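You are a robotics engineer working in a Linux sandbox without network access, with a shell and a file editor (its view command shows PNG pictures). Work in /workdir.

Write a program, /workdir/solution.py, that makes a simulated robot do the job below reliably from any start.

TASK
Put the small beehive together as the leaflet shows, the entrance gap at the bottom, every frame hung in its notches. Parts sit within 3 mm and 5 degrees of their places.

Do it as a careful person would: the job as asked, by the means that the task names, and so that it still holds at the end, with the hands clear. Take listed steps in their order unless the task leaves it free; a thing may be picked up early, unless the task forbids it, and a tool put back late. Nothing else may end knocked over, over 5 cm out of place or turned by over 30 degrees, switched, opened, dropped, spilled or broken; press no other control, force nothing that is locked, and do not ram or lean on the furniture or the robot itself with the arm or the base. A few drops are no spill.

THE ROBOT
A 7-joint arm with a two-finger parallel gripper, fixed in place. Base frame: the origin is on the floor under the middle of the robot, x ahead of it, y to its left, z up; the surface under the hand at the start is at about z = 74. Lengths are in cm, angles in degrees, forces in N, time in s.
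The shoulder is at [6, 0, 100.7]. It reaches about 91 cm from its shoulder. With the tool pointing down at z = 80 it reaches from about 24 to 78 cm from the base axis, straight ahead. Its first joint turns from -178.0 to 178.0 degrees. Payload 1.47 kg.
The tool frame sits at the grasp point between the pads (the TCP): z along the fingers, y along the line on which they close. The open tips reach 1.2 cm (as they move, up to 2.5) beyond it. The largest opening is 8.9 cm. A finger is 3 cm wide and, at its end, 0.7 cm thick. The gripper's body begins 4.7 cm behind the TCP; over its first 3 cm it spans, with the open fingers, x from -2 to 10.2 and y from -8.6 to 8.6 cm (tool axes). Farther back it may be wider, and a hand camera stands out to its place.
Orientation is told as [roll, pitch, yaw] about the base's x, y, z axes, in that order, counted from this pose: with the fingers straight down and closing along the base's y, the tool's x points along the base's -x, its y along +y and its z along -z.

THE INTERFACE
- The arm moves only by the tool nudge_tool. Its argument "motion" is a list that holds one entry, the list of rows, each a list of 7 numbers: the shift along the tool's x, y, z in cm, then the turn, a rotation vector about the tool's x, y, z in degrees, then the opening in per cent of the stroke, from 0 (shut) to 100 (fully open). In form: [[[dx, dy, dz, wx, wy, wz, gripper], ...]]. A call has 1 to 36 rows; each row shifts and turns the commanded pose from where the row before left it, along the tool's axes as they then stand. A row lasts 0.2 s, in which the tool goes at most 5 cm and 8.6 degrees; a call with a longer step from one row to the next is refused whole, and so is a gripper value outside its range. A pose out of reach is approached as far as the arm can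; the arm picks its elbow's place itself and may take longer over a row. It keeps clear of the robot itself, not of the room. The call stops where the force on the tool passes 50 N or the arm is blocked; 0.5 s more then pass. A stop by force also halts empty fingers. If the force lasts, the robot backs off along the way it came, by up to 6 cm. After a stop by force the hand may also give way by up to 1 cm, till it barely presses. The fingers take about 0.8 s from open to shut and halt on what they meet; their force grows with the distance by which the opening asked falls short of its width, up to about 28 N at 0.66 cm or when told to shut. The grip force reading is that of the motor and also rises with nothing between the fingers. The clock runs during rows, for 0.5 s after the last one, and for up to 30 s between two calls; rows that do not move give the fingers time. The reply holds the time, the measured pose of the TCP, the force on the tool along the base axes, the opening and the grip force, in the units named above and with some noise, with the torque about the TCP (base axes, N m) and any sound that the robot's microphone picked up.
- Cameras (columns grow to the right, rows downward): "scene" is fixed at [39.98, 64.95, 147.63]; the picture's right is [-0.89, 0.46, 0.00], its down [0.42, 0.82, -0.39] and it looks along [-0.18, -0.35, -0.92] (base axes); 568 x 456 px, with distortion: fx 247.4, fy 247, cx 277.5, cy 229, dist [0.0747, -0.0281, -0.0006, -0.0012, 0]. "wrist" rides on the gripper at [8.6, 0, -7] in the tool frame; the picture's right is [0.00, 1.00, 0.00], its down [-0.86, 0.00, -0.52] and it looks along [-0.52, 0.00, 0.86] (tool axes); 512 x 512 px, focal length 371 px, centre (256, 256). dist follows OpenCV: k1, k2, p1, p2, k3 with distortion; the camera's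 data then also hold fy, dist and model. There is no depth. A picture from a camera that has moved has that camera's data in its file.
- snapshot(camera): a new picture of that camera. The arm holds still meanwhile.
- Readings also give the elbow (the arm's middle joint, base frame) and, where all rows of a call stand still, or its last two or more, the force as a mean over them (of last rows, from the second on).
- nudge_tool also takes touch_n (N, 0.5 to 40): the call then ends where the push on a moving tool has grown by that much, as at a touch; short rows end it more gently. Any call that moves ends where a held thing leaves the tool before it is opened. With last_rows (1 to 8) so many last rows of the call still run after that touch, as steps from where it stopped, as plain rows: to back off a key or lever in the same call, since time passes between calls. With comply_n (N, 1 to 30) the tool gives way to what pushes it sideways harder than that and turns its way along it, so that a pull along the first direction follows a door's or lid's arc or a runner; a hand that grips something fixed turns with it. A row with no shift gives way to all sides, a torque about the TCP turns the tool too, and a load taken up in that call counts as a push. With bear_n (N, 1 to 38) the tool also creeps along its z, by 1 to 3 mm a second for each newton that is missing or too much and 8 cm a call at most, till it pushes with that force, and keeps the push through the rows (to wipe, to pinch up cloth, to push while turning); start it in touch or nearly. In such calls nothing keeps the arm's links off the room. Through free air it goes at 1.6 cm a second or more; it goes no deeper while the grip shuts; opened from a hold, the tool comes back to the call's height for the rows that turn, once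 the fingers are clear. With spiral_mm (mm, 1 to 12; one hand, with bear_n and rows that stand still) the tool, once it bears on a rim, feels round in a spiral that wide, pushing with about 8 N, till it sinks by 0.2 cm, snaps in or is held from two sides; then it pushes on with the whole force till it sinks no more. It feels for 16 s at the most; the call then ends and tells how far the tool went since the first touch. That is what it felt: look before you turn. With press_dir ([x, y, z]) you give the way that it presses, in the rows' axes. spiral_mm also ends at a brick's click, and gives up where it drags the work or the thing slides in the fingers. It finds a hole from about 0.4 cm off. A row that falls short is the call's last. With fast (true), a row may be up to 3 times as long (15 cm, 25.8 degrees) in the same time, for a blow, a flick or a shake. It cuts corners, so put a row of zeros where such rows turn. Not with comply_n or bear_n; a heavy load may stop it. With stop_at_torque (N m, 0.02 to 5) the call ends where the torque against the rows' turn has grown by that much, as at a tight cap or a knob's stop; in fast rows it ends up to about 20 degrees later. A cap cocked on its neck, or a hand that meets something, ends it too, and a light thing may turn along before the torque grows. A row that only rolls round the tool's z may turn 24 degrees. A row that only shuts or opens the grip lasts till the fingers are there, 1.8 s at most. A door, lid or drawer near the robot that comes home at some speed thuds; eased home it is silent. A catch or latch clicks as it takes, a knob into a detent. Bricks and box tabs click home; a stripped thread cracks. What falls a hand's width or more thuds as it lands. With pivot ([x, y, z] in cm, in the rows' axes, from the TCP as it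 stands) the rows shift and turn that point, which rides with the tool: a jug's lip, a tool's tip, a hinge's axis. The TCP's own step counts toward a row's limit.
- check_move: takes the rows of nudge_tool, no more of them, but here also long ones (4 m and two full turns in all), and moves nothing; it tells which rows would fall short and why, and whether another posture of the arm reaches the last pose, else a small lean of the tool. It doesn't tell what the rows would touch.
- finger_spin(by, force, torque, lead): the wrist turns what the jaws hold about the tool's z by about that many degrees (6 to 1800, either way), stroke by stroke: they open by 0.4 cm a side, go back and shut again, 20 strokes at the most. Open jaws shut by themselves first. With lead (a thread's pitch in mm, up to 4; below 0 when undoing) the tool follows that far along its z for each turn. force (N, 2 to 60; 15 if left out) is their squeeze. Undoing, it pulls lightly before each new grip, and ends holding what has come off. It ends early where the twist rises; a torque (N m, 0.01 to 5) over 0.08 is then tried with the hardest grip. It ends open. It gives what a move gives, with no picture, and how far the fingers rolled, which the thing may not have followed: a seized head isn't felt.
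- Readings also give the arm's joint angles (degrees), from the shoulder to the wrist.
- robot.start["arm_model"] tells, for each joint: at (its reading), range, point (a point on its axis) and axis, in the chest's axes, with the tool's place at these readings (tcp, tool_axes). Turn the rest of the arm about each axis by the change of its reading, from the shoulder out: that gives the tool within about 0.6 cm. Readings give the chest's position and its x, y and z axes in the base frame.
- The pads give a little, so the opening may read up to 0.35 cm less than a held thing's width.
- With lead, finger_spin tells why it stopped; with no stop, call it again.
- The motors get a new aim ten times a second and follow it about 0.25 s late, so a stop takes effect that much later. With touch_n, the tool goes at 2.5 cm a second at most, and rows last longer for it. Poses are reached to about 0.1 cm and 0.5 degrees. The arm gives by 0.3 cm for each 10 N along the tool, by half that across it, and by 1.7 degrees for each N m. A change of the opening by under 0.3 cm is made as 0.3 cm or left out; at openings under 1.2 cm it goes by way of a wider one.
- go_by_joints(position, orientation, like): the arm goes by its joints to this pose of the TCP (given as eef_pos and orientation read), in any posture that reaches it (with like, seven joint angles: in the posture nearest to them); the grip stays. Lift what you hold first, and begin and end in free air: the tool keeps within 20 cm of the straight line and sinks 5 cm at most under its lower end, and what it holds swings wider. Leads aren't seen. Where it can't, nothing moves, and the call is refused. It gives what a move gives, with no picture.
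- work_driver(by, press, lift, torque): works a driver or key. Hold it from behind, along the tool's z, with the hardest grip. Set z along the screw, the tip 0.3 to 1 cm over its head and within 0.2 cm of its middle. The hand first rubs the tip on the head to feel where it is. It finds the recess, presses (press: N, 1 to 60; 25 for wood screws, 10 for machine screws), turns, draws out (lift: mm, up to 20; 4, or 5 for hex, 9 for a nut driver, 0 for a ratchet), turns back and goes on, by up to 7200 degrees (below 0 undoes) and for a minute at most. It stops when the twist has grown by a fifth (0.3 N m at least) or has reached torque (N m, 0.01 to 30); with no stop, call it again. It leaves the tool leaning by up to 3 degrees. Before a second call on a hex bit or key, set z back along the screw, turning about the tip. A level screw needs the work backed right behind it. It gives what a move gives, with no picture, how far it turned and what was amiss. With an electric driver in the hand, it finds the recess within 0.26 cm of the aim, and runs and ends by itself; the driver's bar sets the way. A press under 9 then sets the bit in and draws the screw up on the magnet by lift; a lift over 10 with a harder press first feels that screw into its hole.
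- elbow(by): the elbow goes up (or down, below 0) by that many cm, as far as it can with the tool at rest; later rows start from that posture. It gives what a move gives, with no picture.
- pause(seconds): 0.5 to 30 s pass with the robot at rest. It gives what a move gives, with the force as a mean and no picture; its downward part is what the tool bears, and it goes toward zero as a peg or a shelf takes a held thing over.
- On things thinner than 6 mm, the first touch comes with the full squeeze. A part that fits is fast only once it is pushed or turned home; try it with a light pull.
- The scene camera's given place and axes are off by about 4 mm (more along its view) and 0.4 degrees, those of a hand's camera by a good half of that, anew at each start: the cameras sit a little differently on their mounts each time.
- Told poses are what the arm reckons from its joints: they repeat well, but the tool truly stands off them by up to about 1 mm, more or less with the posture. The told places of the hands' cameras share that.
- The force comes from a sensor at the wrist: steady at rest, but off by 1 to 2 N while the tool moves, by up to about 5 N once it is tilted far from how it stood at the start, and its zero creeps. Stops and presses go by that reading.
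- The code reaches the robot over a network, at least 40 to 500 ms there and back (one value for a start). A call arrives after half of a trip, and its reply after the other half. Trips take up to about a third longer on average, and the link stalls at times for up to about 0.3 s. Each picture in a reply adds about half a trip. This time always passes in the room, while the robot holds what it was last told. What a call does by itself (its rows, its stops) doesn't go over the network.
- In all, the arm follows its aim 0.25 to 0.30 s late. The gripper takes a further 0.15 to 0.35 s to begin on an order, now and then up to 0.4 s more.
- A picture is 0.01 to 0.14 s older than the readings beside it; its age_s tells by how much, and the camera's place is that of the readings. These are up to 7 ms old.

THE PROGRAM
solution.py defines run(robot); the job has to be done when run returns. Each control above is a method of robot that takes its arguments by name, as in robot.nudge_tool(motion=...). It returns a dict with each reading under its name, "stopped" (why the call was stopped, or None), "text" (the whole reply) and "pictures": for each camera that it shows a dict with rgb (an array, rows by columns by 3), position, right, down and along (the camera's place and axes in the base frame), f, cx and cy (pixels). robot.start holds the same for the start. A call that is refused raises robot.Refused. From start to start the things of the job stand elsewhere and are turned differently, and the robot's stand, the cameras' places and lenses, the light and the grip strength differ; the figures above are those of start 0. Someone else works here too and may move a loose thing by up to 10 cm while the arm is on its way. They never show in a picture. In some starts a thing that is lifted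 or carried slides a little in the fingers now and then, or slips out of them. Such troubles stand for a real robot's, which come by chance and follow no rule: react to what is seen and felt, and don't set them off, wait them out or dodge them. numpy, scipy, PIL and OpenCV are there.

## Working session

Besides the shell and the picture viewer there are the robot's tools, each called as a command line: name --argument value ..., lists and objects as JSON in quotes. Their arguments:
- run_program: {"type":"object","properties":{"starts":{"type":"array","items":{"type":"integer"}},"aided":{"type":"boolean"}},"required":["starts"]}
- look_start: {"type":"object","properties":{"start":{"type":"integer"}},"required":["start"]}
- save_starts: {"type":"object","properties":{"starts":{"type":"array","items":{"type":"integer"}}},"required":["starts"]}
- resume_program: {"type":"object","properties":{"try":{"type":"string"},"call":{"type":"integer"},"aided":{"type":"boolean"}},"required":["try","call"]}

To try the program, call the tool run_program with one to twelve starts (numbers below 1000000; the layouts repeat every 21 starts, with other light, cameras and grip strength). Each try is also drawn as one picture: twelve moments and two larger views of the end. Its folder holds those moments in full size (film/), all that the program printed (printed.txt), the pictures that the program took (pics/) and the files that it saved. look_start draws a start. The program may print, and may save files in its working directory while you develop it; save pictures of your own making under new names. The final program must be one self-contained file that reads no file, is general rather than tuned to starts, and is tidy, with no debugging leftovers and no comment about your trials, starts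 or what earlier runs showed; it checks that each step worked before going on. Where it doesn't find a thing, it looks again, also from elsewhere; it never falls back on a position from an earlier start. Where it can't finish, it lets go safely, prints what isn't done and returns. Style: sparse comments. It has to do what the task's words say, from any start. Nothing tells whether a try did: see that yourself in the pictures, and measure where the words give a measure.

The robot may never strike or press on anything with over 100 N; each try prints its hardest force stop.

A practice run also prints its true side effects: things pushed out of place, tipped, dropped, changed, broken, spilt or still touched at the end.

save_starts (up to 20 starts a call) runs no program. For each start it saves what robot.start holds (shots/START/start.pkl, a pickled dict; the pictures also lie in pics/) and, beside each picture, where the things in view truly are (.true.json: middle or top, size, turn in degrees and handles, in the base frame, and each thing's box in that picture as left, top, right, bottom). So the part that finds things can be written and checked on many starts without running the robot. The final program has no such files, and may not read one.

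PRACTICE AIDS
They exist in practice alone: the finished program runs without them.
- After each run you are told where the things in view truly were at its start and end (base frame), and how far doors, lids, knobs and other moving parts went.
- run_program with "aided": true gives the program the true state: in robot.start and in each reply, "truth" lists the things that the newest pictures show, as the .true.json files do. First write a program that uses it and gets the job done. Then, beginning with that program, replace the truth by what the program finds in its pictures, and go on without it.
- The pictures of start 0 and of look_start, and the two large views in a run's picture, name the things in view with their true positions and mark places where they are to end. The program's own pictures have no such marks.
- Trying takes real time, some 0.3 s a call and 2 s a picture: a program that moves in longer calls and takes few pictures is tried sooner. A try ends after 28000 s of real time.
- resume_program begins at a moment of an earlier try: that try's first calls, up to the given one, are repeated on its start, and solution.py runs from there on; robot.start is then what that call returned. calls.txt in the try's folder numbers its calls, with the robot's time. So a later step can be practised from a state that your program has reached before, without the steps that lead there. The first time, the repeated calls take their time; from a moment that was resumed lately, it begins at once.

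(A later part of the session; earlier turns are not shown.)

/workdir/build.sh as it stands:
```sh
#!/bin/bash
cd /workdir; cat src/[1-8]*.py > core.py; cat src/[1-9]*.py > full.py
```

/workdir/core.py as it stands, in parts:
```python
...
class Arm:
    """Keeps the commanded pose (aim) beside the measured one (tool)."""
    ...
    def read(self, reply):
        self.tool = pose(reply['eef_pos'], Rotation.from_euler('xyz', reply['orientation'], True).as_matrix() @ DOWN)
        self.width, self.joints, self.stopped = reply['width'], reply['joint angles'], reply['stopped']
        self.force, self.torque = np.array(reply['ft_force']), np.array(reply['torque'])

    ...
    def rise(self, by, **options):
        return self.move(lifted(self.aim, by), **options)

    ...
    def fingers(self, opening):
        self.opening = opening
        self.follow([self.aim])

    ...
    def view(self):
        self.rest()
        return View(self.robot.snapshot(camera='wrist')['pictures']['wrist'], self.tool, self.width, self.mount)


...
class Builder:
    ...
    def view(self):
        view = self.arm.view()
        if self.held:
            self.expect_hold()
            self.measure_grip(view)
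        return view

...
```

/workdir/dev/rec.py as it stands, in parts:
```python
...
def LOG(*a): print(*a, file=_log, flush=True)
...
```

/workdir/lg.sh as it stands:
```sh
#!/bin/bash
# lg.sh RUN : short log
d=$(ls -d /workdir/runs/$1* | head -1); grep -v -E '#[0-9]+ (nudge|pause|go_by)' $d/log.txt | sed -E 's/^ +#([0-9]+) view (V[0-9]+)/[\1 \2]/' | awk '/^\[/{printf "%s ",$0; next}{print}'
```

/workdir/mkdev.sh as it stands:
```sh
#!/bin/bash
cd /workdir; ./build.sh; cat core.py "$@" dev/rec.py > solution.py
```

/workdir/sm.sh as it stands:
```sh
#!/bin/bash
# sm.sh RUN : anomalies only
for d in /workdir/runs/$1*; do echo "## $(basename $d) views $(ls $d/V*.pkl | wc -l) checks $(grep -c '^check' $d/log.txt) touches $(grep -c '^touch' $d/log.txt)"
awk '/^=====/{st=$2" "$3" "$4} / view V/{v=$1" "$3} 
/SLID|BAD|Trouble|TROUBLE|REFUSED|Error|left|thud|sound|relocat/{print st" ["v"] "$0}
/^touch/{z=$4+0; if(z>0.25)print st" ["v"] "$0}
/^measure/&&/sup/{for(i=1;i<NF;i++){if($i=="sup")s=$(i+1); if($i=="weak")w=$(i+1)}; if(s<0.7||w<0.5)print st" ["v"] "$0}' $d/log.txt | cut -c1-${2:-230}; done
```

```bash
cd /workdir; ls runs/018_start0 runs/018_start0/film | head -60; for s in 0 2 5; do echo "#### $s"; grep -v cpu runs/018_start$s/log.txt | tail -32 | cut -c1-260; done
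```

```text
runs/018_start0:
V000.pkl
V001.pkl
V002.pkl
V003.pkl
V004.pkl
V005.pkl
V006.pkl
V007.pkl
V008.pkl
V009.pkl
V010.pkl
V011.pkl
V012.pkl
V013.pkl
V014.pkl
V015.pkl
V016.pkl
V017.pkl
V018.pkl
V019.pkl
V020.pkl
V021.pkl
V022.pkl
V023.pkl
V024.pkl
V025.pkl
V026.pkl
V027.pkl
V028.pkl
V029.pkl
V030.pkl
V031.pkl
V032.pkl
V033.pkl
V034.pkl
V035.pkl
V036.pkl
V037.pkl
V038.pkl
V039.pkl
V040.pkl
V041.pkl
V042.pkl
V043.pkl
V044.pkl
V045.pkl
V046.pkl
calls.txt
film
film.png
fits.pkl
log.txt
pics
printed.txt
solution.py

runs/018_start0/film:
00_0s.png
01_18s.png
#### 0
   #231 nudge 1 377.9 [32.02, 41.28, 96.66] [0.1, 0.2, -138.3] F [0.0, 0.3, 0.0] [-0.04, 0.0, 0.01] w 2.29 0.1 j [41, 4, 18, 113, -1, 64, 17] 
   #232 pause  379.0 [32.02, 41.27, 96.66] [0.0, 0.2, -138.3] F [0.1, 0.1, -0.1] [-0.02, 0.01, 0.0] w 2.29 0.0 j [41, 4, 18, 113, -1, 63, 17] ['mean force: [0.02, 0.11, -0.25]']
   #233 view V046
measure deep frame sup 1.00 weak 1.00 n 100 col 1.00 [0.03, -0.04, 0.01, -0.0, 0.0, 0.06] [31.97, 41.19, 74.62]
   #234 nudge 3 383.4 [32.01, 41.28, 87.95] [0.0, 0.2, -138.4] F [0.1, 0.3, -0.4] [-0.04, 0.01, 0.0] w 2.29 0.0 j [41, 10, 17, 121, -4, 50, 19] 
   #235 nudge 2 384.5 [31.98, 41.25, 86.86] [0.1, 0.2, -138.4] F [-0.3, 0.3, -0.2] [-0.05, -0.04, 0.0] w 2.29 0.0 j [41, 11, 17, 122, -4, 48, 19] 
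settle [0.8] [-0.01, -0.06, 0.06] [0.1, -0.2, -0.3]
   #236 nudge 6 386.5 [32.02, 41.32, 85.71] [0.1, 0.2, -138.4] F [0.2, 0.4, 0.1] [-0.05, 0.01, 0.01] w 2.29 0.1 j [41, 12, 17, 122, -5, 46, 20] 
   #237 nudge 1 388.0 [32.01, 41.32, 85.71] [0.0, 0.2, -138.4] F [-0.2, 0.1, -0.3] [0.01, -0.01, 0.01] w 1.61 28.4 j [41, 12, 17, 122, -5, 46, 20] ['mean force: [-0.09, 0.16, -0.18]']
   #238 nudge 11 390.9 [32.01, 41.32, 96.19] [0.0, 0.2, -138.4] F [-0.1, 0.2, -0.8] [-0.02, -0.01, 0.0] w 1.61 27.7 j [40, 4, 18, 114, -2, 63, 17] 
   #239 nudge 10 393.7 [57.2, 31.61, 105.6] [-0.1, 0.1, -130.4] F [0.0, 0.1, -0.7] [-0.01, -0.01, 0.0] w 1.61 27.5 j [25, 27, 10, 66, -4, 87, -16] 
   #240 nudge 1 394.8 [57.16, 31.56, 102.58] [0.0, 0.1, -130.0] F [0.0, 0.2, -0.2] [-0.01, -0.01, 0.0] w 0.0 22.6 j [24, 26, 10, 73, -4, 81, -16] ['heard: thud', 'stopped in row 1: the held thing left the tool; the commanded pose is now the measured one']
Traceback (most recent call last):
  File "solution.py", line 1205, in run
    try: _run(_Rec(robot))
         ~~~~^^^^^^^^^^^^^
  File "solution.py", line 1180, in run
    LOG('=====',st.kind,st.seat); b.do(st)
                                  ~~~~^^^^
  File "solution.py", line 1173, in do
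    self.place(step, yaw)
    ~~~~~~~~~~^^^^^^^^^^^
  File "solution.py", line 1136, in place
    self.hover(self.goal(step, yaw) @ self.grip, step.lift + 2.5)
    ~~~~~~~~~~^^^^^^^^^^^^^^^^^^^^^^^^^^^^^^^^^^^^^^^^^^^^^^^^^^^
  File "solution.py", line 949, in hover
    self.travel(from_polar(within_reach(to_polar(T), T[2, 3] + height)))
    ~~~~~~~~~~~^^^^^^^^^^^^^^^^^^^^^^^^^^^^^^^^^^^^^^^^^^^^^^^^^^^^^^^^^
  File "solution.py", line 946, in travel
    raise Trouble(f'the way was cut short ({arm.stopped})')
<run_path>.Trouble: the way was cut short (stopped in row 1: the held thing left the tool; the commanded pose is now the measured one)

#### 2
   #182 nudge 16 333.0 [33.56, 5.07, 99.77] [-0.1, 0.0, -166.6] F [0.4, -0.5, -0.3] [0.05, 0.05, 0.01] w 2.29 0.0 j [4, -40, 5, 146, 3, 74, -6] 
   #183 nudge 1 334.0 [33.43, 5.15, 96.73] [-0.1, 0.0, -166.6] F [-0.1, 0.5, 0.2] [-0.08, -0.01, 0.0] w 2.29 0.0 j [4, -39, 5, 150, 4, 69, -6] 
   #184 pause  335.4 [33.42, 5.15, 96.72] [-0.1, 0.0, -166.6] F [-0.2, 0.6, 0.3] [-0.09, -0.02, 0.0] w 2.29 0.0 j [4, -39, 5, 151, 4, 69, -6] ['mean force: [-0.13, 0.5, 0.3]']
   #185 view V036
measure deep frame sup 1.00 weak 1.00 n 100 col 1.00 [-0.03, 0.02, 0.02, -0.0, 0.0, -0.13] [33.44, 5.11, 74.63]
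   #186 nudge 3 340.3 [33.41, 5.09, 87.95] [-0.1, 0.0, -166.6] F [0.0, 0.1, 0.3] [-0.02, 0.02, 0.01] w 2.29 0.0 j [4, -32, 6, 161, 4, 51, -6] 
   #187 nudge 2 341.6 [33.45, 5.07, 86.98] [-0.1, 0.0, -166.6] F [-0.1, 0.0, 0.4] [0.0, 0.0, 0.01] w 2.29 0.1 j [4, -31, 6, 162, 4, 49, -6] 
settle [0.5] [-0.01, 0.04, -0.06] [-0.1, 0.0, -0.0]
   #188 nudge 7 343.8 [33.43, 5.06, 85.63] [-0.1, 0.0, -166.6] F [-0.2, 0.2, 0.1] [-0.04, -0.02, 0.01] w 2.29 0.1 j [4, -29, 6, 163, 4, 45, -6] 
   #189 nudge 1 345.2 [33.44, 5.07, 85.65] [0.4, 0.2, -166.6] F [0.3, -0.1, 0.1] [-0.02, 0.02, 0.01] w 1.61 28.0 j [4, -29, 7, 164, 4, 45, -6] ['mean force: [0.16, 0.02, 0.09]']
   #190 nudge 11 348.3 [33.41, 5.1, 96.11] [0.4, 0.2, -166.6] F [0.4, -0.3, -0.3] [0.04, 0.06, -0.01] w 1.61 27.7 j [3, -39, 6, 152, 4, 67, -7] 
   #191 nudge 18 352.6 [52.8, -9.39, 105.76] [-0.1, 0.2, 90.7] F [-0.2, 0.1, 0.3] [-0.01, -0.03, 0.01] w 0.0 22.0 j [-20, -1, 8, 103, 0, 78, 78] ['stopped in row 18: the held thing left the tool; the commanded pose is now the measured one']
Traceback (most recent call last):
  File "solution.py", line 1205, in run
    try: _run(_Rec(robot))
         ~~~~^^^^^^^^^^^^^
  File "solution.py", line 1180, in run
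    LOG('=====',st.kind,st.seat); b.do(st)
                                  ~~~~^^^^
  File "solution.py", line 1173, in do
    self.place(step, yaw)
    ~~~~~~~~~~^^^^^^^^^^^
  File "solution.py", line 1136, in place
    self.hover(self.goal(step, yaw) @ self.grip, step.lift + 2.5)
    ~~~~~~~~~~^^^^^^^^^^^^^^^^^^^^^^^^^^^^^^^^^^^^^^^^^^^^^^^^^^^
  File "solution.py", line 949, in hover
    self.travel(from_polar(within_reach(to_polar(T), T[2, 3] + height)))
    ~~~~~~~~~~~^^^^^^^^^^^^^^^^^^^^^^^^^^^^^^^^^^^^^^^^^^^^^^^^^^^^^^^^^
  File "solution.py", line 946, in travel
    raise Trouble(f'the way was cut short ({arm.stopped})')
<run_path>.Trouble: the way was cut short (stopped in row 18: the held thing left the tool; the commanded pose is now the measured one)

#### 5
   #120 nudge 7 246.6 [51.38, -16.55, 91.05] [-0.5, 0.1, 91.9] F [-0.5, -0.3, -0.8] [0.03, -0.07, 0.0] w 2.07 0.1 j [9, 6, -30, 120, 4, 54, 65] 
   #121 nudge 4 248.4 [51.36, -16.54, 100.11] [-0.6, 0.2, 91.9] F [-0.4, -0.2, -0.7] [0.03, -0.05, 0.0] w 2.07 0.1 j [9, 1, -29, 110, 1, 68, 68] 
   #122 pause  249.8 [51.36, -16.55, 100.04] [-0.5, 0.2, 91.9] F [-0.4, -0.3, -0.8] [0.04, -0.06, 0.0] w 2.07 0.2 j [9, 1, -29, 110, 1, 68, 68] ['mean force: [-0.34, -0.31, -0.67]']
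   #123 view V025
measure brood box sup 0.97 weak 0.95 n 621 col 0.68 [0.08, 0.06, 0.0, -0.05, -0.15, -0.06] [58.24, -16.37, 76.8]
check brood box [0.08, 0.06, 0.0, -0.05, -0.15, -0.06] ok
===== deep frame (-6, 0, 4.6)
plan deep frame 1.6 [0.0, 0.0, 11.0, 0.0, 0.0, 90.0]
   #124 nudge 16 254.9 [41.93, 0.24, 100.1] [0.0, 0.1, -158.3] F [-0.4, -0.6, -0.7] [0.09, -0.04, 0.01] w 2.35 0.1 j [26, -25, -22, 134, -10, 70, -12] 
   #125 nudge 1 256.2 [41.91, 0.22, 96.61] [-0.2, 0.0, -158.4] F [-0.5, -0.3, -0.5] [0.04, -0.06, 0.0] w 2.35 0.1 j [26, -23, -23, 138, -10, 64, -13] 
   #126 pause  257.7 [41.93, 0.23, 96.65] [-0.1, 0.0, -158.3] F [-0.4, -0.4, -0.5] [0.05, -0.06, 0.0] w 2.35 0.1 j [26, -23, -23, 138, -10, 64, -13] ['mean force: [-0.42, -0.39, -0.53]']
   #127 view V026
measure deep frame sup 1.00 weak 1.00 n 100 col 0.98 [-0.01, 0.0, 0.02, -0.0, -0.0, -0.02] [41.95, 0.23, 74.62]
   #128 nudge 3 262.8 [41.97, 0.26, 87.95] [-0.2, 0.0, -158.3] F [-0.3, -0.4, -0.7] [0.04, -0.05, 0.01] w 2.35 0.1 j [26, -15, -25, 147, -8, 47, -15] 
   #129 nudge 2 264.2 [41.93, 0.19, 86.9] [-0.2, 0.0, -158.3] F [-0.6, -0.3, -0.6] [0.03, -0.08, 0.0] w 2.35 0.1 j [26, -14, -26, 148, -8, 45, -15] 
settle [0.6] [0.02, 0.04, 0.02] [-0.2, 0.0, 0.2]
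   #130 nudge 7 266.6 [42.0, 0.21, 85.62] [-0.2, 0.0, -158.3] F [-0.5, -0.3, -0.5] [0.03, -0.07, 0.0] w 2.35 0.1 j [26, -12, -26, 148, -7, 43, -16] 
   #131 nudge 1 268.1 [42.0, 0.21, 85.63] [-0.2, 0.0, -158.3] F [-0.4, -0.5, -0.3] [0.02, -0.07, 0.0] w 1.6 27.3 j [26, -12, -26, 148, -8, 43, -16] ['mean force: [-0.48, -0.39, -0.38]']
   #132 nudge 11 270.2 [41.98, 0.2, 91.61] [-0.1, 0.1, -158.3] F [-0.5, -0.1, -0.3] [0.0, -0.07, 0.01] w 0.0 22.2 j [25, -19, -24, 144, -9, 54, -14] ['stopped in row 7: the held thing left the tool; the commanded pose is now the measured one']
Traceback (most recent call last):
  File "solution.py", line 1205, in run
    try: _run(_Rec(robot))
         ~~~~^^^^^^^^^^^^^
  File "solution.py", line 1180, in run
    LOG('=====',st.kind,st.seat); b.do(st)
                                  ~~~~^^^^
  File "solution.py", line 1172, in do
    yaw = self.pick(thing, {yaw: self.goal(step, yaw) for yaw in turns_of(step.kind)}, step.lift)
  File "solution.py", line 1125, in pick
    raise Trouble(f'the {thing.kind} did not come up ({arm.stopped})')
<run_path>.Trouble: the deep frame did not come up (stopped in row 7: the held thing left the tool; the commanded pose is now the measured one)
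```

```bash
cd /workdir; cat g.py ov.py show.py; ./sm.sh 018 200 | head -120
```

```text
import sys,pickle,glob,numpy as np,cv2
from show import grid
# g.py run cols scale v0 v1 ...
run=sys.argv[1]; run=glob.glob('runs/'+run+'*')[0] if not run.startswith('runs') else run
ims=[]
for n in sys.argv[4:]:
    for k in (range(int(n.split('-')[0]),int(n.split('-')[1])+1) if '-' in n else [int(n)]):
        p=pickle.load(open(f'{run}/V{k:03d}.pkl','rb'))['pictures']; im=list(p.values())[0]['rgb'].copy()
        im=cv2.resize(im,(512,512)) if im.shape[:2]!=(512,512) else im
        cv2.putText(im,str(k),(5,25),0,.9,(255,0,255),2); ims.append(im)
grid(ims,int(sys.argv[2]),'v/a.png',float(sys.argv[3]))
from dims import *
import glob
# ov.py RUN cols scale n n ... : magenta = after, cyan = before
def fits(run): return pickle.load(open(run+'/fits.pkl','rb'))
def dots(im,v,s,T,others,col,sc):
    pts,_=clean_edges(v,s,T,others)
    for u in outline(v,s,T,pts)[1]: cv2.circle(im,tuple(np.round(((u+.5)*sc-.5)*8).astype(int)),8,col,-1,cv2.LINE_AA,3)
if __name__=='__main__':
    run=sorted(glob.glob('runs/'+sys.argv[1]+'*'))[0]; F=fits(run); ims=[]
    for n in map(int,sys.argv[4:]):
        fs=[f for f in F if f['n']==n]; v=load(n,run,fs[0]['mount'] if fs else np.eye(4))
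        im=cv2.resize(v.rgb.astype(np.uint8),None,fx=2,fy=2,interpolation=cv2.INTER_CUBIC)
        for f in fs:
            o=[(SHAPES[k],T) for k,T in f['others']]
            dots(im,v,SHAPES[f['kind']],f['before'],o,(0,255,255),2); dots(im,v,SHAPES[f['kind']],f['after'],o,(255,0,255),2)
        cv2.putText(im,str(n),(5,35),0,1.2,(255,0,255),2); ims.append(im)
    grid(ims,int(sys.argv[2]),'v/a.png',float(sys.argv[3]))
import sys,pickle,numpy as np
from PIL import Image
def L(n,run='runs/006_start3'): return pickle.load(open(f'{run}/{n}.pkl','rb'))['pictures']['wrist']
def grid(ims,cols,out,scale=1):
    ims=list(ims)
    while len(ims)%cols: ims.append(ims[0]*0)
    im=Image.fromarray(np.vstack([np.hstack(ims[i:i+cols]) for i in range(0,len(ims),cols)]))
    im.resize((int(im.width*scale),int(im.height*scale)),Image.LANCZOS).save(out)
if __name__=='__main__':
    grid([L(n)['rgb'] for n in sys.argv[3:]],int(sys.argv[1]),'v/a.png',float(sys.argv[2]))
## 018_start0 views 47 checks 6 touches 6
deep frame (6, [#233 V046]    #240 nudge 1 394.8 [57.16, 31.56, 102.58] [0.0, 0.1, -130.0] F [0.0, 0.2, -0.2] [-0.01, -0.01, 0.0] w 0.0 22.6 j [24, 26, 10, 73, -4, 81, -16] ['heard: thud', 'stopped in
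deep frame (6, [#233 V046]     raise Trouble(f'the way was cut short ({arm.stopped})')
deep frame (6, [#233 V046] <run_path>.Trouble: the way was cut short (stopped in row 1: the held thing left the tool; the commanded pose is now the measured one)
## 018_start1 views 57 checks 8 touches 8
deep frame (-3, [#166 V032] grip deep frame 99 0.54/0.36 [-0.05, 0.0, -0.0, -0.0, 0.01, -0.03] 0.72/0.70 [-0.09, 0.0, 0.1, -0.03, 0.14, -0.07] SLID
deep frame (0, [#193 V037] grip deep frame 86 0.58/0.33 [-0.01, 0.01, -0.0, 0.02, 0.02, -0.03] 0.77/0.76 [-0.04, 0.01, 0.09, -0.09, 0.15, -0.06] SLID
deep frame (6, [#249 V047] grip deep frame 71 0.58/0.49 [-0.03, 0.0, 0.0, 0.0, 0.01, -0.01] 0.72/0.70 [-0.05, 0.0, 0.06, -0.12, 0.08, -0.02] SLID
honey box (0, [#294 V056]     raise Trouble(f'the fingers did not get round the {thing.kind}')
honey box (0, [#294 V056] <run_path>.Trouble: the fingers did not get round the honey box
## 018_start2 views 37 checks 4 touches 4
deep frame (0, [#185 V036]    #191 nudge 18 352.6 [52.8, -9.39, 105.76] [-0.1, 0.2, 90.7] F [-0.2, 0.1, 0.3] [-0.01, -0.03, 0.01] w 0.0 22.0 j [-20, -1, 8, 103, 0, 78, 78] ['stopped in row 18: the hel
deep frame (0, [#185 V036]     raise Trouble(f'the way was cut short ({arm.stopped})')
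deep frame (0, [#185 V036] <run_path>.Trouble: the way was cut short (stopped in row 18: the held thing left the tool; the commanded pose is now the measured one)
## 018_start4 views 13 checks 0 touches 0
 [#56 V012]    #58 REFUSED nudge_tool row 1 steps farther than a row can; nothing moved
## 018_start5 views 27 checks 2 touches 2
deep frame (-6, [#127 V026]    #132 nudge 11 270.2 [41.98, 0.2, 91.61] [-0.1, 0.1, -158.3] F [-0.5, -0.1, -0.3] [0.0, -0.07, 0.01] w 0.0 22.2 j [25, -19, -24, 144, -9, 54, -14] ['stopped in row 7: the
deep frame (-6, [#127 V026]     raise Trouble(f'the {thing.kind} did not come up ({arm.stopped})')
deep frame (-6, [#127 V026] <run_path>.Trouble: the deep frame did not come up (stopped in row 7: the held thing left the tool; the commanded pose is now the measured one)
## 018_start6 views 81 checks 9 touches 18
brood box (0, [#110 V022] grip brood box 173 0.63/0.62 [0.03, 0.06, 0.0, 0.81, 0.03, 0.03] 0.76/0.70 [0.02, 0.04, 0.51, 0.68, -1.53, 0.16] SLID
brood box (0, [#119 V024] grip brood box 124 0.63/0.13 [0.02, 0.03, 0.0, 0.09, -0.01, 0.11] 0.75/0.74 [0.1, 0.02, -0.01, 0.35, -0.68, 0.15] SLID
deep frame (-6, [#146 V029] grip deep frame 35 0.31/0.38 [0.0, 0.0, -0.0, 0.0, -0.0, 0.0] 1.00/1.00 [0.14, 0.03, -0.29, 0.12, 1.6, 0.12] SLID
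deep frame (-6, [#146 V029] touch [0.04, -0.38, 0.42, -1.82, -0.28, 0.14] [0.2, -0.5, 0.6] [0.04, 0.04, 0.0]
deep frame (-6, [#154 V031] touch [0.04, -0.14, 0.44, -0.22, -0.31, 0.01] [1.8, 2.3, 1.5] [0.18, -0.14, 0.04]
deep frame (-6, [#163 V033] touch [-0.08, 0.06, 1.19, -0.34, -0.07, -0.03] [3.0, 2.3, -0.1] [0.31, -0.24, 0.02]
deep frame (-6, [#166 V034] grip deep frame 67 0.61/0.26 [-0.02, -0.01, -0.0, -0.02, 0.0, 0.01] 0.90/0.82 [-0.0, -0.01, 0.06, -0.08, 0.8, 0.02] SLID
deep frame (-6, [#172 V035] touch [0.13, -0.22, 0.3, -0.14, -0.58, -0.04] [0.0, -0.8, 0.6] [0.08, 0.03, -0.01]
deep frame (-6, [#177 V036] check deep frame [-0.01, -0.36, 0.57, 0.16, -0.01, 0.05] BAD
deep frame (-3, [#190 V038] grip deep frame 99 0.64/0.45 [-0.01, 0.04, 0.0, 0.05, 0.02, -0.04] 0.80/0.79 [-0.03, 0.04, 0.06, 0.08, 0.15, -0.09] SLID
deep frame (-3, [#194 V039] grip deep frame 82 0.49/0.36 [-0.0, 0.04, -0.0, 0.02, -0.01, 0.05] 0.89/0.77 [0.05, 0.05, -0.17, 0.13, 0.63, 0.33] SLID
deep frame (0, [#216 V043] grip deep frame 98 0.65/0.55 [0.05, 0.03, -0.01, 0.01, 0.02, -0.04] 0.77/0.77 [0.05, 0.04, -0.03, -0.05, 0.11, -0.18] SLID
deep frame (0, [#220 V044] grip deep frame 71 0.69/0.61 [-0.0, 0.04, 0.01, 0.07, 0.01, 0.05] 0.99/0.99 [0.18, 0.05, -0.15, 0.35, 0.62, 0.37] SLID
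deep frame (6, [#285 V056] check deep frame [0.0, -0.36, 0.66, -0.17, -0.02, -0.23] BAD
shallow frame (-6, [#356 V069] grip shallow frame 69 0.68/0.62 [-0.02, 0.06, 0.01, 0.1, 0.01, 0.03] 0.95/0.92 [0.34, 0.05, -0.6, 0.33, 3.41, 0.01] SLID
shallow frame (-6, [#363 V070] grip shallow frame 69 0.65/0.59 [-0.06, -0.03, 0.01, -0.11, 0.03, -0.01] 0.96/0.95 [-0.31, -0.01, 0.43, 0.02, -2.21, 0.18] SLID
shallow frame (-6, [#363 V070] touch [-0.0, 0.36, 0.57, 2.29, 0.21, -0.05] [0.5, 0.2, 0.1] [0.05, -0.01, 0.0]
shallow frame (-6, [#372 V072] grip shallow frame 63 0.79/0.53 [-0.01, -0.0, -0.0, 0.01, -0.01, 0.03] 0.89/0.76 [0.08, 0.0, -0.02, 0.03, -0.29, 0.05] SLID
shallow frame (-6, [#372 V072] touch [0.01, -0.06, 0.34, 0.41, -0.05, -0.22] [0.1, -0.5, 1.0] [0.03, 0.04, 0.0]
shallow frame (-6, [#375 V073] grip shallow frame 82 0.82/0.54 [-0.03, -0.01, -0.0, -0.02, 0.0, 0.01] 0.94/0.92 [0.11, -0.01, -0.07, -0.07, -0.69, 0.0] SLID
shallow frame (-6, [#382 V074] grip shallow frame 75 0.71/0.08 [-0.0, 0.02, 0.0, 0.06, -0.0, 0.0] 0.79/0.61 [-0.62, 0.02, 0.09, 0.16, -1.19, 0.06] SLID
shallow frame (-6, [#382 V074] touch [0.03, 0.53, 0.32, 0.39, -0.34, 0.07] [3.8, 3.6, -0.7] [0.18, -0.17, -0.01]
shallow frame (-6, [#389 V076] grip shallow frame 82 0.51/0.03 [0.0, 0.01, -0.0, 0.04, 0.0, -0.02] 0.75/0.48 [0.33, 0.02, -0.1, 0.22, 1.4, 0.01] SLID
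shallow frame (-6, [#389 V076] touch [0.03, -0.55, 1.18, -1.12, -0.3, -0.26] [0.5, 0.2, 1.5] [0.07, -0.02, 0.01]
shallow frame (-6, [#392 V077] grip shallow frame 59 0.69/0.35 [0.08, -0.03, -0.0, -0.08, -0.01, -0.03] 0.89/0.86 [0.76, -0.02, -0.2, -0.13, -2.44, -0.11] SLID
shallow frame (-6, [#398 V078] touch [0.14, -0.4, 0.91, -0.59, 0.12, 0.05] [0.9, 0.6, 0.0] [0.03, 0.0, 0.0]
shallow frame (-6, [#401 V079] grip shallow frame 60 0.72/0.08 [-0.0, 0.04, 0.0, 0.07, -0.0, 0.06] 0.89/0.87 [-0.59, 0.02, -0.01, 0.22, -2.59, 0.06] SLID
shallow frame (-6, [#405 V080] touch [-0.08, 0.04, 0.63, 0.42, -0.21, 0.15] [0.4, 0.0, 0.7] [0.03, 0.06, 0.01]
shallow frame (-6, [#405 V080]     raise Trouble(f'the {thing.kind} does not go down')
shallow frame (-6, [#405 V080] <run_path>.Trouble: the shallow frame does not go down
```

View /workdir/runs/018_start0/film.png

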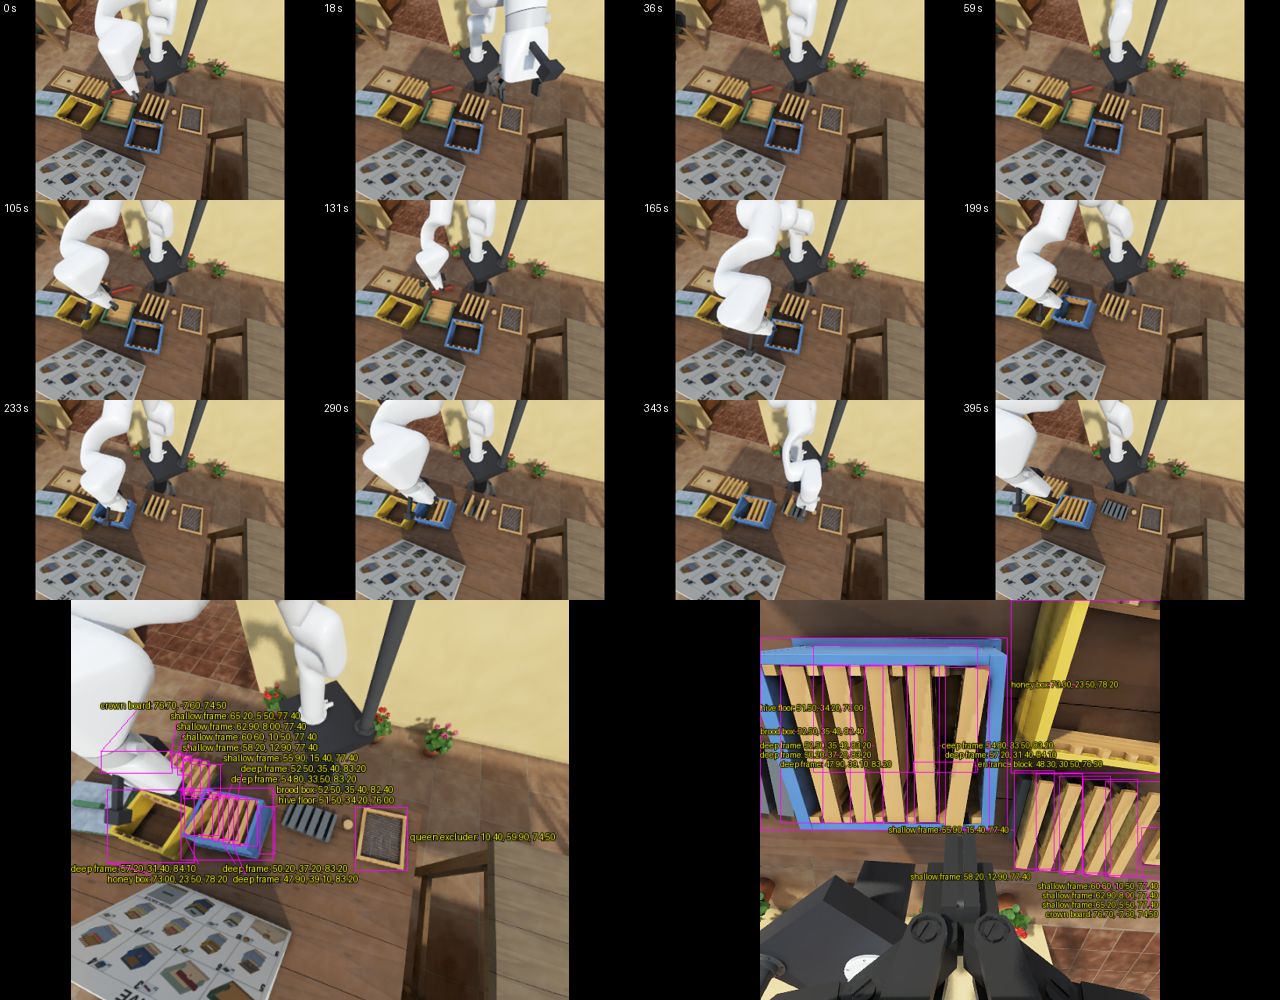

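```bash
cd /workdir; for s in 0 2 5; do cat runs/018_start$s/printed.txt | tail -12 | cut -c1-400; tail -4 runs/018_start$s/calls.txt | cut -c1-200; done; grep -E '^grip' runs/018_start0/log.txt | cut -c1-200
```

```text
^
  File "solution.py", line 1136, in place
    self.hover(self.goal(step, yaw) @ self.grip, step.lift + 2.5)
    ~~~~~~~~~~^^^^^^^^^^^^^^^^^^^^^^^^^^^^^^^^^^^^^^^^^^^^^^^^^^^
  File "solution.py", line 949, in hover
    self.travel(from_polar(within_reach(to_polar(T), T[2, 3] + height)))
    ~~~~~~~~~~~^^^^^^^^^^^^^^^^^^^^^^^^^^^^^^^^^^^^^^^^^^^^^^^^^^^^^^^^^
  File "solution.py", line 946, in travel
    raise Trouble(f'the way was cut short ({arm.stopped})')
<run_path>.Trouble: the way was cut short (stopped in row 1: the held thing left the tool; the commanded pose is now the measured one)

237 388.0 s nudge_tool
238 390.9 s nudge_tool
239 393.7 s nudge_tool
240 394.8 s nudge_tool

  File "solution.py", line 1136, in place
    self.hover(self.goal(step, yaw) @ self.grip, step.lift + 2.5)
    ~~~~~~~~~~^^^^^^^^^^^^^^^^^^^^^^^^^^^^^^^^^^^^^^^^^^^^^^^^^^^
  File "solution.py", line 949, in hover
    self.travel(from_polar(within_reach(to_polar(T), T[2, 3] + height)))
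    ~~~~~~~~~~~^^^^^^^^^^^^^^^^^^^^^^^^^^^^^^^^^^^^^^^^^^^^^^^^^^^^^^^^^
  File "solution.py", line 946, in travel
    raise Trouble(f'the way was cut short ({arm.stopped})')
<run_path>.Trouble: the way was cut short (stopped in row 18: the held thing left the tool; the commanded pose is now the measured one)

188 343.8 s nudge_tool
189 345.2 s nudge_tool
190 348.3 s nudge_tool
191 352.6 s nudge_tool
ion.py", line 1205, in run
    try: _run(_Rec(robot))
         ~~~~^^^^^^^^^^^^^
  File "solution.py", line 1180, in run
    LOG('=====',st.kind,st.seat); b.do(st)
                                  ~~~~^^^^
  File "solution.py", line 1172, in do
    yaw = self.pick(thing, {yaw: self.goal(step, yaw) for yaw in turns_of(step.kind)}, step.lift)
  File "solution.py", line 1125, in pick
    raise Trouble(f'the {thing.kind} did not come up ({arm.stopped})')
<run_path>.Trouble: the deep frame did not come up (stopped in row 7: the held thing left the tool; the commanded pose is now the measured one)

129 264.2 s nudge_tool
130 266.6 s nudge_tool
131 268.1 s nudge_tool
132 270.2 s nudge_tool
grip entrance block 85 0.98/0.94 [-0.03, -0.04, -0.01, -0.17, -0.01, -0.01] 
grip entrance block 84 0.98/0.95 [-0.01, -0.02, -0.01, -0.09, -0.01, -0.03] 
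grip entrance block 38 1.00/1.00 [-0.0, 0.01, 0.0, 0.03, -0.0, -0.02] 
grip brood box 200 0.90/0.89 [-0.01, -0.06, -0.0, -0.75, 0.03, -0.07] 
grip brood box 206 0.96/0.95 [0.0, -0.04, 0.01, -0.22, 0.02, 0.01] 
grip brood box 204 0.94/0.95 [0.03, 0.02, -0.0, 0.2, -0.07, -0.01] 
grip deep frame 84 0.89/0.84 [0.01, -0.01, 0.01, -0.02, 0.01, -0.07] 
grip deep frame 75 0.85/0.76 [-0.04, -0.03, 0.0, -0.04, 0.01, -0.03] 
grip deep frame 38 1.00/1.00 [0.01, -0.02, 0.0, -0.04, 0.01, -0.01] 
grip deep frame 94 0.86/0.80 [-0.02, -0.03, 0.01, -0.04, 0.01, -0.05] 
grip deep frame 86 0.85/0.70 [0.03, -0.02, 0.01, -0.04, 0.02, -0.04] 
grip deep frame 48 1.00/1.00 [-0.02, 0.0, -0.01, 0.02, -0.01, -0.03] 
grip deep frame 90 0.79/0.78 [-0.03, -0.06, 0.01, -0.08, 0.01, -0.05] 
grip deep frame 85 0.81/0.59 [-0.02, -0.0, 0.0, -0.01, 0.01, -0.05] 
grip deep frame 47 1.00/1.00 [0.06, -0.01, 0.01, -0.02, 0.03, -0.0] 
grip deep frame 92 0.76/0.70 [-0.03, -0.06, 0.01, -0.08, 0.0, -0.07] 
grip deep frame 87 0.84/0.69 [-0.0, 0.01, 0.0, 0.0, 0.02, -0.04] 
grip deep frame 53 1.00/1.00 [-0.02, 0.02, -0.01, 0.02, -0.01, -0.03] 
```

```bash
cd /workdir; cat dev/b.py; cat dims.py | head -30; grep -n "" runs/018_start5/calls.txt | sed -n 120,134p; grep -E "#(12[6-9]|13[0-2]) " runs/018_start5/log.txt | cut -c1-120
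```

```text
def run(robot):
    arm=Arm(robot); arm.opening=0
    arm.read(robot.pause(seconds=0.5)); arm.aim=arm.tool
    R=turn([0,0,177])@DOWN
    def at(dx,dy,z): return pose((48.6+dx,-11.97+dy,z),R)
    for dx,dy in ((0,0),(0.1,0),(-0.1,0),(0.2,0),(-0.2,0),(0,0.15),(0,-0.15),(0,0)):
        arm.follow(split(arm.aim,at(dx,dy,99.7),1,2)+[at(dx,dy,99.7)])
        arm.follow([at(dx,dy,99.7)]*2)
        p0=arm.tool[:3,3].copy()
        arm.move(at(dx,dy,98),step=0.12,touch_n=9)
        LOG('EXP',dx,dy,'from',p0.round(2),'to',arm.tool[:3,3].round(2),arm.force)
        if dx==0 and dy==0:
            arm.rise(-1.5,step=0.12,touch_n=28)
            LOG('EXP hard',arm.tool[:3,3].round(2),arm.force); arm.view()
        arm.rise(0.25,step=0.1); LOG('EXP up',arm.tool[:3,3].round(2),arm.force)
        arm.rise(99.7-arm.aim[2,3],step=0.2)
    arm.view()
from core import *
import core
core.LOG=LOG=lambda *a: print(*a) if core.__dict__.get("VERB") else None
import pickle,sys
from show import grid
from scipy import sparse
def load(n,run='runs/006_start3',mount=np.eye(4)):
    if isinstance(n,(int,np.integer)): n='V%03d'%n
    r=pickle.load(open(f'{run}/{n}.pkl','rb')); a=r['arm']
    tool=pose(a['eef_pos'],Rotation.from_euler('xyz',a['orientation'],degrees=True).as_matrix()@np.diag([-1.,1,-1]))
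    return View(r['pictures']['wrist'],tool,a['width'],mount)
def draw(view,bodies,scale=2,gain=1):
    im=cv2.resize(np.clip(view.rgb*gain,0,255).astype(np.uint8),None,fx=scale,fy=scale,interpolation=cv2.INTER_CUBIC)
    for i,(s,T) in enumerate(bodies):
        pts,pa=clean_edges(view,s,T,bodies[:i]+bodies[i+1:])
        for u in outline(view,s,T,pts)[1]: cv2.circle(im,tuple(np.round(((u+.5)*scale-.5)*8).astype(int)),8 if scale>1 else 5,(255,0,255),-1,cv2.LINE_AA,3)
    return im
def bundle(V,B,names,reaches,freedims=True,perview=0.03,quiet=False,zs=None,far=70):
    keys={}; eye=np.eye(4); told=[v.camera.copy() for v in V]; adj=[np.eye(4) for v in V]
    zs=[T[2,3] for s,T in B]
    for it,reach in enumerate(reaches):
        obs=[]
        for vi,v in enumerate(V):
            v.camera=told[vi]@adj[vi]@eye
            for bi,(s,T) in enumerate(B):
                if norm(T[:3,3]-v.camera[:3,3])>far: continue
                pts,pa=clean_edges(v,s,T,[tuple(b) for b in B[:bi]+B[bi+1:]])
                if len(pts)<10: continue
                p,px,n,_=outline(v,s,T,pts); off,w=find_edges(v,px,n,reach)
                Jb,Jc=jacobians(v,T,s.points[pts],p,n)
120:120 246.6 s nudge_tool
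121:121 248.4 s nudge_tool
122:122 249.8 s pause
123:123 250.2 s snapshot
124:124 254.9 s nudge_tool
125:125 256.2 s nudge_tool
126:126 257.7 s pause
127:127 258.1 s snapshot
128:128 262.8 s nudge_tool
129:129 264.2 s nudge_tool
130:130 266.6 s nudge_tool
131:131 268.1 s nudge_tool
132:132 270.2 s nudge_tool
   #126 pause  257.7 [41.93, 0.23, 96.65] [-0.1, 0.0, -158.3] F [-0.4, -0.4, -0.5] [0.05, -0.06, 0.0] w 2.35 0.1 j [26, 
   #127 view V026
   #128 nudge 3 262.8 [41.97, 0.26, 87.95] [-0.2, 0.0, -158.3] F [-0.3, -0.4, -0.7] [0.04, -0.05, 0.01] w 2.35 0.1 j [26
   #129 nudge 2 264.2 [41.93, 0.19, 86.9] [-0.2, 0.0, -158.3] F [-0.6, -0.3, -0.6] [0.03, -0.08, 0.0] w 2.35 0.1 j [26, 
   #130 nudge 7 266.6 [42.0, 0.21, 85.62] [-0.2, 0.0, -158.3] F [-0.5, -0.3, -0.5] [0.03, -0.07, 0.0] w 2.35 0.1 j [26, 
   #131 nudge 1 268.1 [42.0, 0.21, 85.63] [-0.2, 0.0, -158.3] F [-0.4, -0.5, -0.3] [0.02, -0.07, 0.0] w 1.6 27.3 j [26, 
   #132 nudge 11 270.2 [41.98, 0.2, 91.61] [-0.1, 0.1, -158.3] F [-0.5, -0.1, -0.3] [0.0, -0.07, 0.01] w 0.0 22.2 j [25,
```

```bash
cd /workdir; cat > dev/b.py <<'E'
def run(robot):
    arm=Arm(robot); arm.opening=2.35
    arm.read(robot.pause(seconds=0.5)); arm.aim=arm.tool
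    arm.rise(-1.35,step=0.5)
    arm.fingers(0); arm.view()
    ok=arm.rise(12,step=1.0); LOG('EXP',ok)
    arm.view()
    arm.rise(3,step=1.0); arm.view()
E
./mkdev.sh dev/b.py
```

```text
(no output)
```

resume_program --try "018_start5" --call 130

```text
start 5: the program ran to its end; ended at 283 s after 11 calls; force stops 0; side effects: hive deep4 is still touched; picture: runs/019_start5/film.png
truly, at the start (base frame, cm): hive floor middle [56.6, -16.4, 76.0], turned -88.0 degrees; entrance block middle [39.7, -21.9, 75.4], turned 101.0 degrees; brood box middle [64.8, 7.5, 79.6], turned -87.0 degrees; deep frame middle [37.0, 12.9, 79.2], turned -69.0 degrees; deep frame middle [38.2, 9.7, 79.2], turned -69.0 degrees; deep frame middle [39.4, 6.5, 79.2], turned -69.0 degrees; deep frame middle [40.7, 3.4, 79.2], turned -69.0 degrees; deep frame middle [41.9, 0.2, 79.2], turned -69.0 degrees; queen excluder middle [37.7, 30.2, 74.5], turned 80.0 degrees; honey box middle [62.3, -41.8, 78.2], turned 82.0 degrees; shallow frame middle [40.0, -33.2, 77.4], turned -92.0 degrees; shallow frame middle [39.9, -36.6, 77.4], turned -92.0 degrees; shallow frame middle [39.8, -40.0, 77.4], turned -92.0 degrees; shallow frame middle [39.7, -43.4, 77.4], turned -92.0 degrees; shallow frame middle [39.6, -46.8, 77.4], turned -92.0 degrees; crown board middle [40.3, -64.1, 74.5], turned 80.0 degrees
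truly, at the end (base frame, cm): hive floor middle [56.7, -16.4, 76.0], turned -88.0 degrees; brood box middle [58.2, -16.4, 82.4], turned 92.0 degrees; deep frame middle [37.0, 12.9, 79.2], turned -69.0 degrees; deep frame middle [38.2, 9.7, 79.2], turned -69.0 degrees; deep frame middle [39.4, 6.5, 79.2], turned -69.0 degrees; deep frame middle [40.7, 3.4, 79.2], turned -69.0 degrees; deep frame middle [41.9, 0.2, 93.6], turned -69.0 degrees; queen excluder middle [37.7, 30.2, 74.5], turned 80.0 degrees; honey box middle [62.3, -41.8, 78.2], turned 82.0 degrees; shallow frame middle [40.0, -33.2, 77.4], turned -92.0 degrees; shallow frame middle [39.9, -36.6, 77.4], turned -92.0 degrees; shallow frame middle [39.8, -40.0, 77.4], turned -92.0 degrees; shallow frame middle [39.7, -43.4, 77.4], turned -92.0 degrees; shallow frame middle [39.6, -46.8, 77.4], turned -92.0 degrees; crown board middle [40.3, -64.1, 74.5], turned 80.0 degrees; cork bung middle [58.9, 23.0, 75.0], turned -16.0 degrees
```

```bash
cd /workdir; cut -c1-170 runs/019_start5/log.txt; python g.py runs/019_start5 3 0.9 0-2
```

```text
   #1 pause  268.0 [41.99, 0.2, 85.63] [-0.2, 0.0, -158.3] F [-0.4, -0.4, -0.4] [0.04, -0.06, 0.01] w 2.35 0.0 j [26, -12, -26, 148, -7, 43, -16] ['mean force: [-0.5, -0.
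   #2 nudge 3 269.6 [41.96, 0.22, 84.3] [-0.2, 0.0, -158.3] F [-0.2, -0.4, -0.5] [0.05, -0.04, 0.0] w 2.35 0.1 j [26, -10, -26, 149, -7, 40, -16] 
   #3 nudge 1 271.1 [41.96, 0.22, 84.31] [-0.2, 0.0, -158.3] F [-0.2, -0.6, -0.6] [0.05, -0.05, 0.01] w 1.56 27.2 j [26, -10, -26, 149, -7, 40, -16] ['mean force: [-0.25,
   #4 pause  272.5 [41.96, 0.22, 84.31] [-0.2, 0.0, -158.3] F [-0.2, -0.5, -0.6] [0.04, -0.05, 0.01] w 1.56 27.6 j [26, -10, -26, 149, -7, 40, -16] ['mean force: [-0.2, -
   #5 view V000
   #6 nudge 13 276.8 [41.91, 0.21, 96.34] [-0.1, 0.0, -158.3] F [-0.3, -0.2, -1.2] [0.01, -0.05, 0.0] w 1.6 27.7 j [26, -23, -24, 138, -10, 63, -13] 
EXP True
   #7 pause  278.2 [41.93, 0.21, 96.32] [-0.1, 0.0, -158.4] F [-0.3, -0.3, -1.3] [0.04, -0.04, 0.0] w 1.6 28.2 j [26, -23, -24, 138, -10, 63, -13] ['mean force: [-0.35, -
   #8 view V001
   #9 nudge 4 280.6 [41.98, 0.25, 99.33] [-0.1, 0.1, -158.4] F [-0.5, -0.3, -0.9] [0.03, -0.07, 0.0] w 1.6 28.3 j [26, -24, -23, 134, -10, 69, -12] 
   #10 pause  282.1 [41.98, 0.25, 99.29] [-0.1, 0.0, -158.4] F [-0.4, -0.3, -1.1] [0.04, -0.07, 0.0] w 1.6 27.5 j [26, -24, -23, 134, -10, 69, -13] ['mean force: [-0.52, 
   #11 view V002
cpu 0
```

View /workdir/v/a.png

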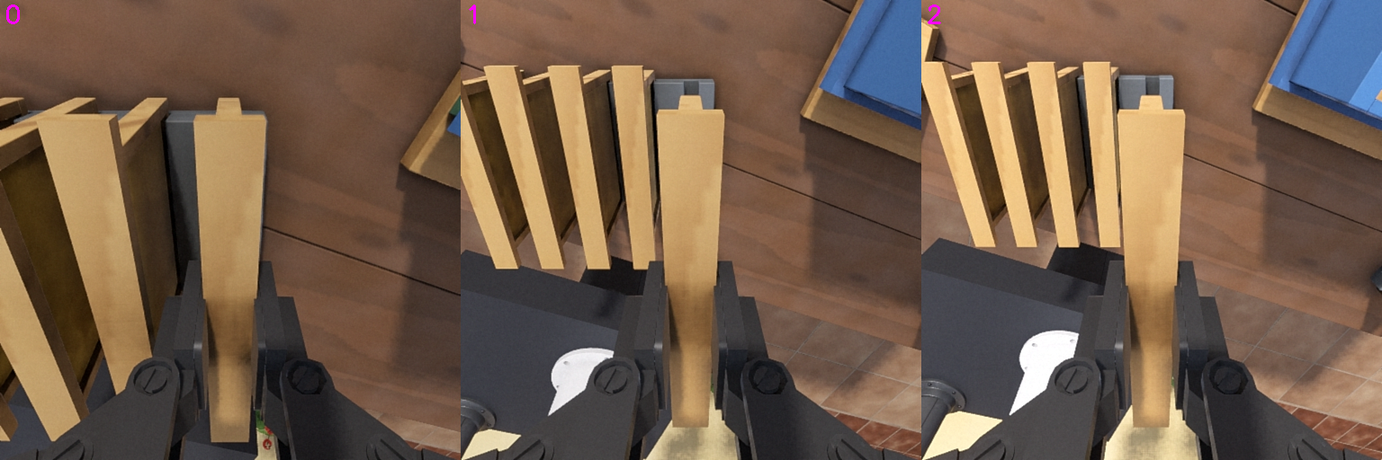

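```bash
cd /workdir; python ov.py 018_start6 3 0.55 27 28 29 68 69 70; ./lg.sh 018_start6 | sed -n '/deep frame (-6/,/deep frame (-3/p' | cut -c1-220;  ./lg.sh 018_start6 | grep mount
```

```text
===== deep frame (-6, 0, 4.6)
plan deep frame 1.3 [0.0, 0.0, 11.0, 0.0, 0.0, 90.0]
[128 V026] measure deep frame sup 1.00 weak 1.00 n 100 col 1.00 [-0.0, 0.11, 0.02, -0.0, -0.0, -0.16] [29.4, 33.44, 74.62]
settle [0.8] [0.03, -0.05, -0.04] [0.1, 0.0, 0.1]
[137 V027] grip deep frame 96 0.82/0.80 [0.02, 0.05, 0.01, 0.06, 0.03, -0.02] 
measure brood box sup 0.86 weak 0.85 n 447 col 0.87 [0.02, -0.06, 0.0, 0.06, 0.01, 0.03] [50.65, 32.92, 76.8]
[141 V028] grip deep frame 70 0.73/0.64 [0.03, 0.01, -0.0, -0.01, -0.01, 0.0] 
measure brood box sup 0.79 weak 0.76 n 695 col 0.81 [0.01, 0.02, -0.01, 0.11, -0.04, -0.05] [50.66, 32.92, 76.79]
settle [2.7, 0.9] [0.05, 0.04, 0.02] [0.1, -0.1, 0.2]
[146 V029] grip deep frame 35 0.31/0.38 [0.0, 0.0, -0.0, 0.0, -0.0, 0.0] 1.00/1.00 [0.14, 0.03, -0.29, 0.12, 1.6, 0.12] SLID
touch [0.04, -0.38, 0.42, -1.82, -0.28, 0.14] [0.2, -0.5, 0.6] [0.04, 0.04, 0.0]
[149 V030] grip deep frame 69 0.91/0.86 [0.06, -0.01, 0.0, 0.01, -0.0, 0.03] 
measure brood box sup 0.88 weak 0.86 n 191 col 0.79 [-0.02, -0.01, -0.02, 0.03, -0.01, 0.18] [50.64, 32.93, 76.78]
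settle [1.1, 0.2] [-0.01, -0.0, -0.01] [-0.1, -0.0, -0.1]
[154 V031] grip deep frame 36 1.00/1.00 [0.02, 0.0, 0.01, 0.02, 0.01, 0.01] 
touch [0.04, -0.14, 0.44, -0.22, -0.31, 0.01] [1.8, 2.3, 1.5] [0.18, -0.14, 0.04]
[157 V032] grip deep frame 70 0.89/0.82 [-0.02, -0.02, -0.0, -0.04, -0.0, 0.01] 
measure brood box sup 0.90 weak 0.87 n 201 col 0.76 [-0.05, -0.17, -0.03, 0.02, -0.01, 0.42] [50.48, 32.85, 76.77]
settle [1.9, 1.1, 0.9] [-0.07, -0.01, -0.03] [0.0, -0.4, -0.0]
[163 V033] grip deep frame 65 0.88/0.81 [0.04, 0.03, 0.01, 0.1, 0.02, 0.02] 
touch [-0.08, 0.06, 1.19, -0.34, -0.07, -0.03] [3.0, 2.3, -0.1] [0.31, -0.24, 0.02]
[166 V034] grip deep frame 67 0.61/0.26 [-0.02, -0.01, -0.0, -0.02, 0.0, 0.01] 0.90/0.82 [-0.0, -0.01, 0.06, -0.08, 0.8, 0.02] SLID
measure brood box sup 0.90 weak 0.90 n 208 col 0.73 [0.0, -0.01, -0.02, 0.03, -0.02, 0.04] [50.48, 32.85, 76.78]
settle [2.2, 1.8, 0.7] [-0.01, 0.03, -0.04] [-0.3, 0.2, -0.1]
[172 V035] grip deep frame 25 1.00/1.00 [-0.0, 0.03, -0.0, 0.09, 0.0, 0.03] 
touch [0.13, -0.22, 0.3, -0.14, -0.58, -0.04] [0.0, -0.8, 0.6] [0.08, 0.03, -0.01]
[177 V036] measure brood box sup 0.81 weak 0.75 n 426 col 0.85 [-0.0, -0.03, -0.02, 0.06, 0.03, -0.14] [50.46, 32.83, 76.78]
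measure deep frame sup 0.96 weak 0.96 n 76 col 0.94 [-0.01, -0.36, 0.57, 0.16, -0.01, 0.05] [46.7, 37.5, 79.17]
check deep frame [-0.01, -0.36, 0.57, 0.16, -0.01, 0.05] BAD
===== deep frame (-3, 0, 4.6)
mount [0.061, 0.204, -0.059, -0.109, -0.457, 0.034]
[59 V013] [63 V014] [68 V015] mount [0.161, 0.011, -0.144, -0.128, -0.482, 0.109]
```

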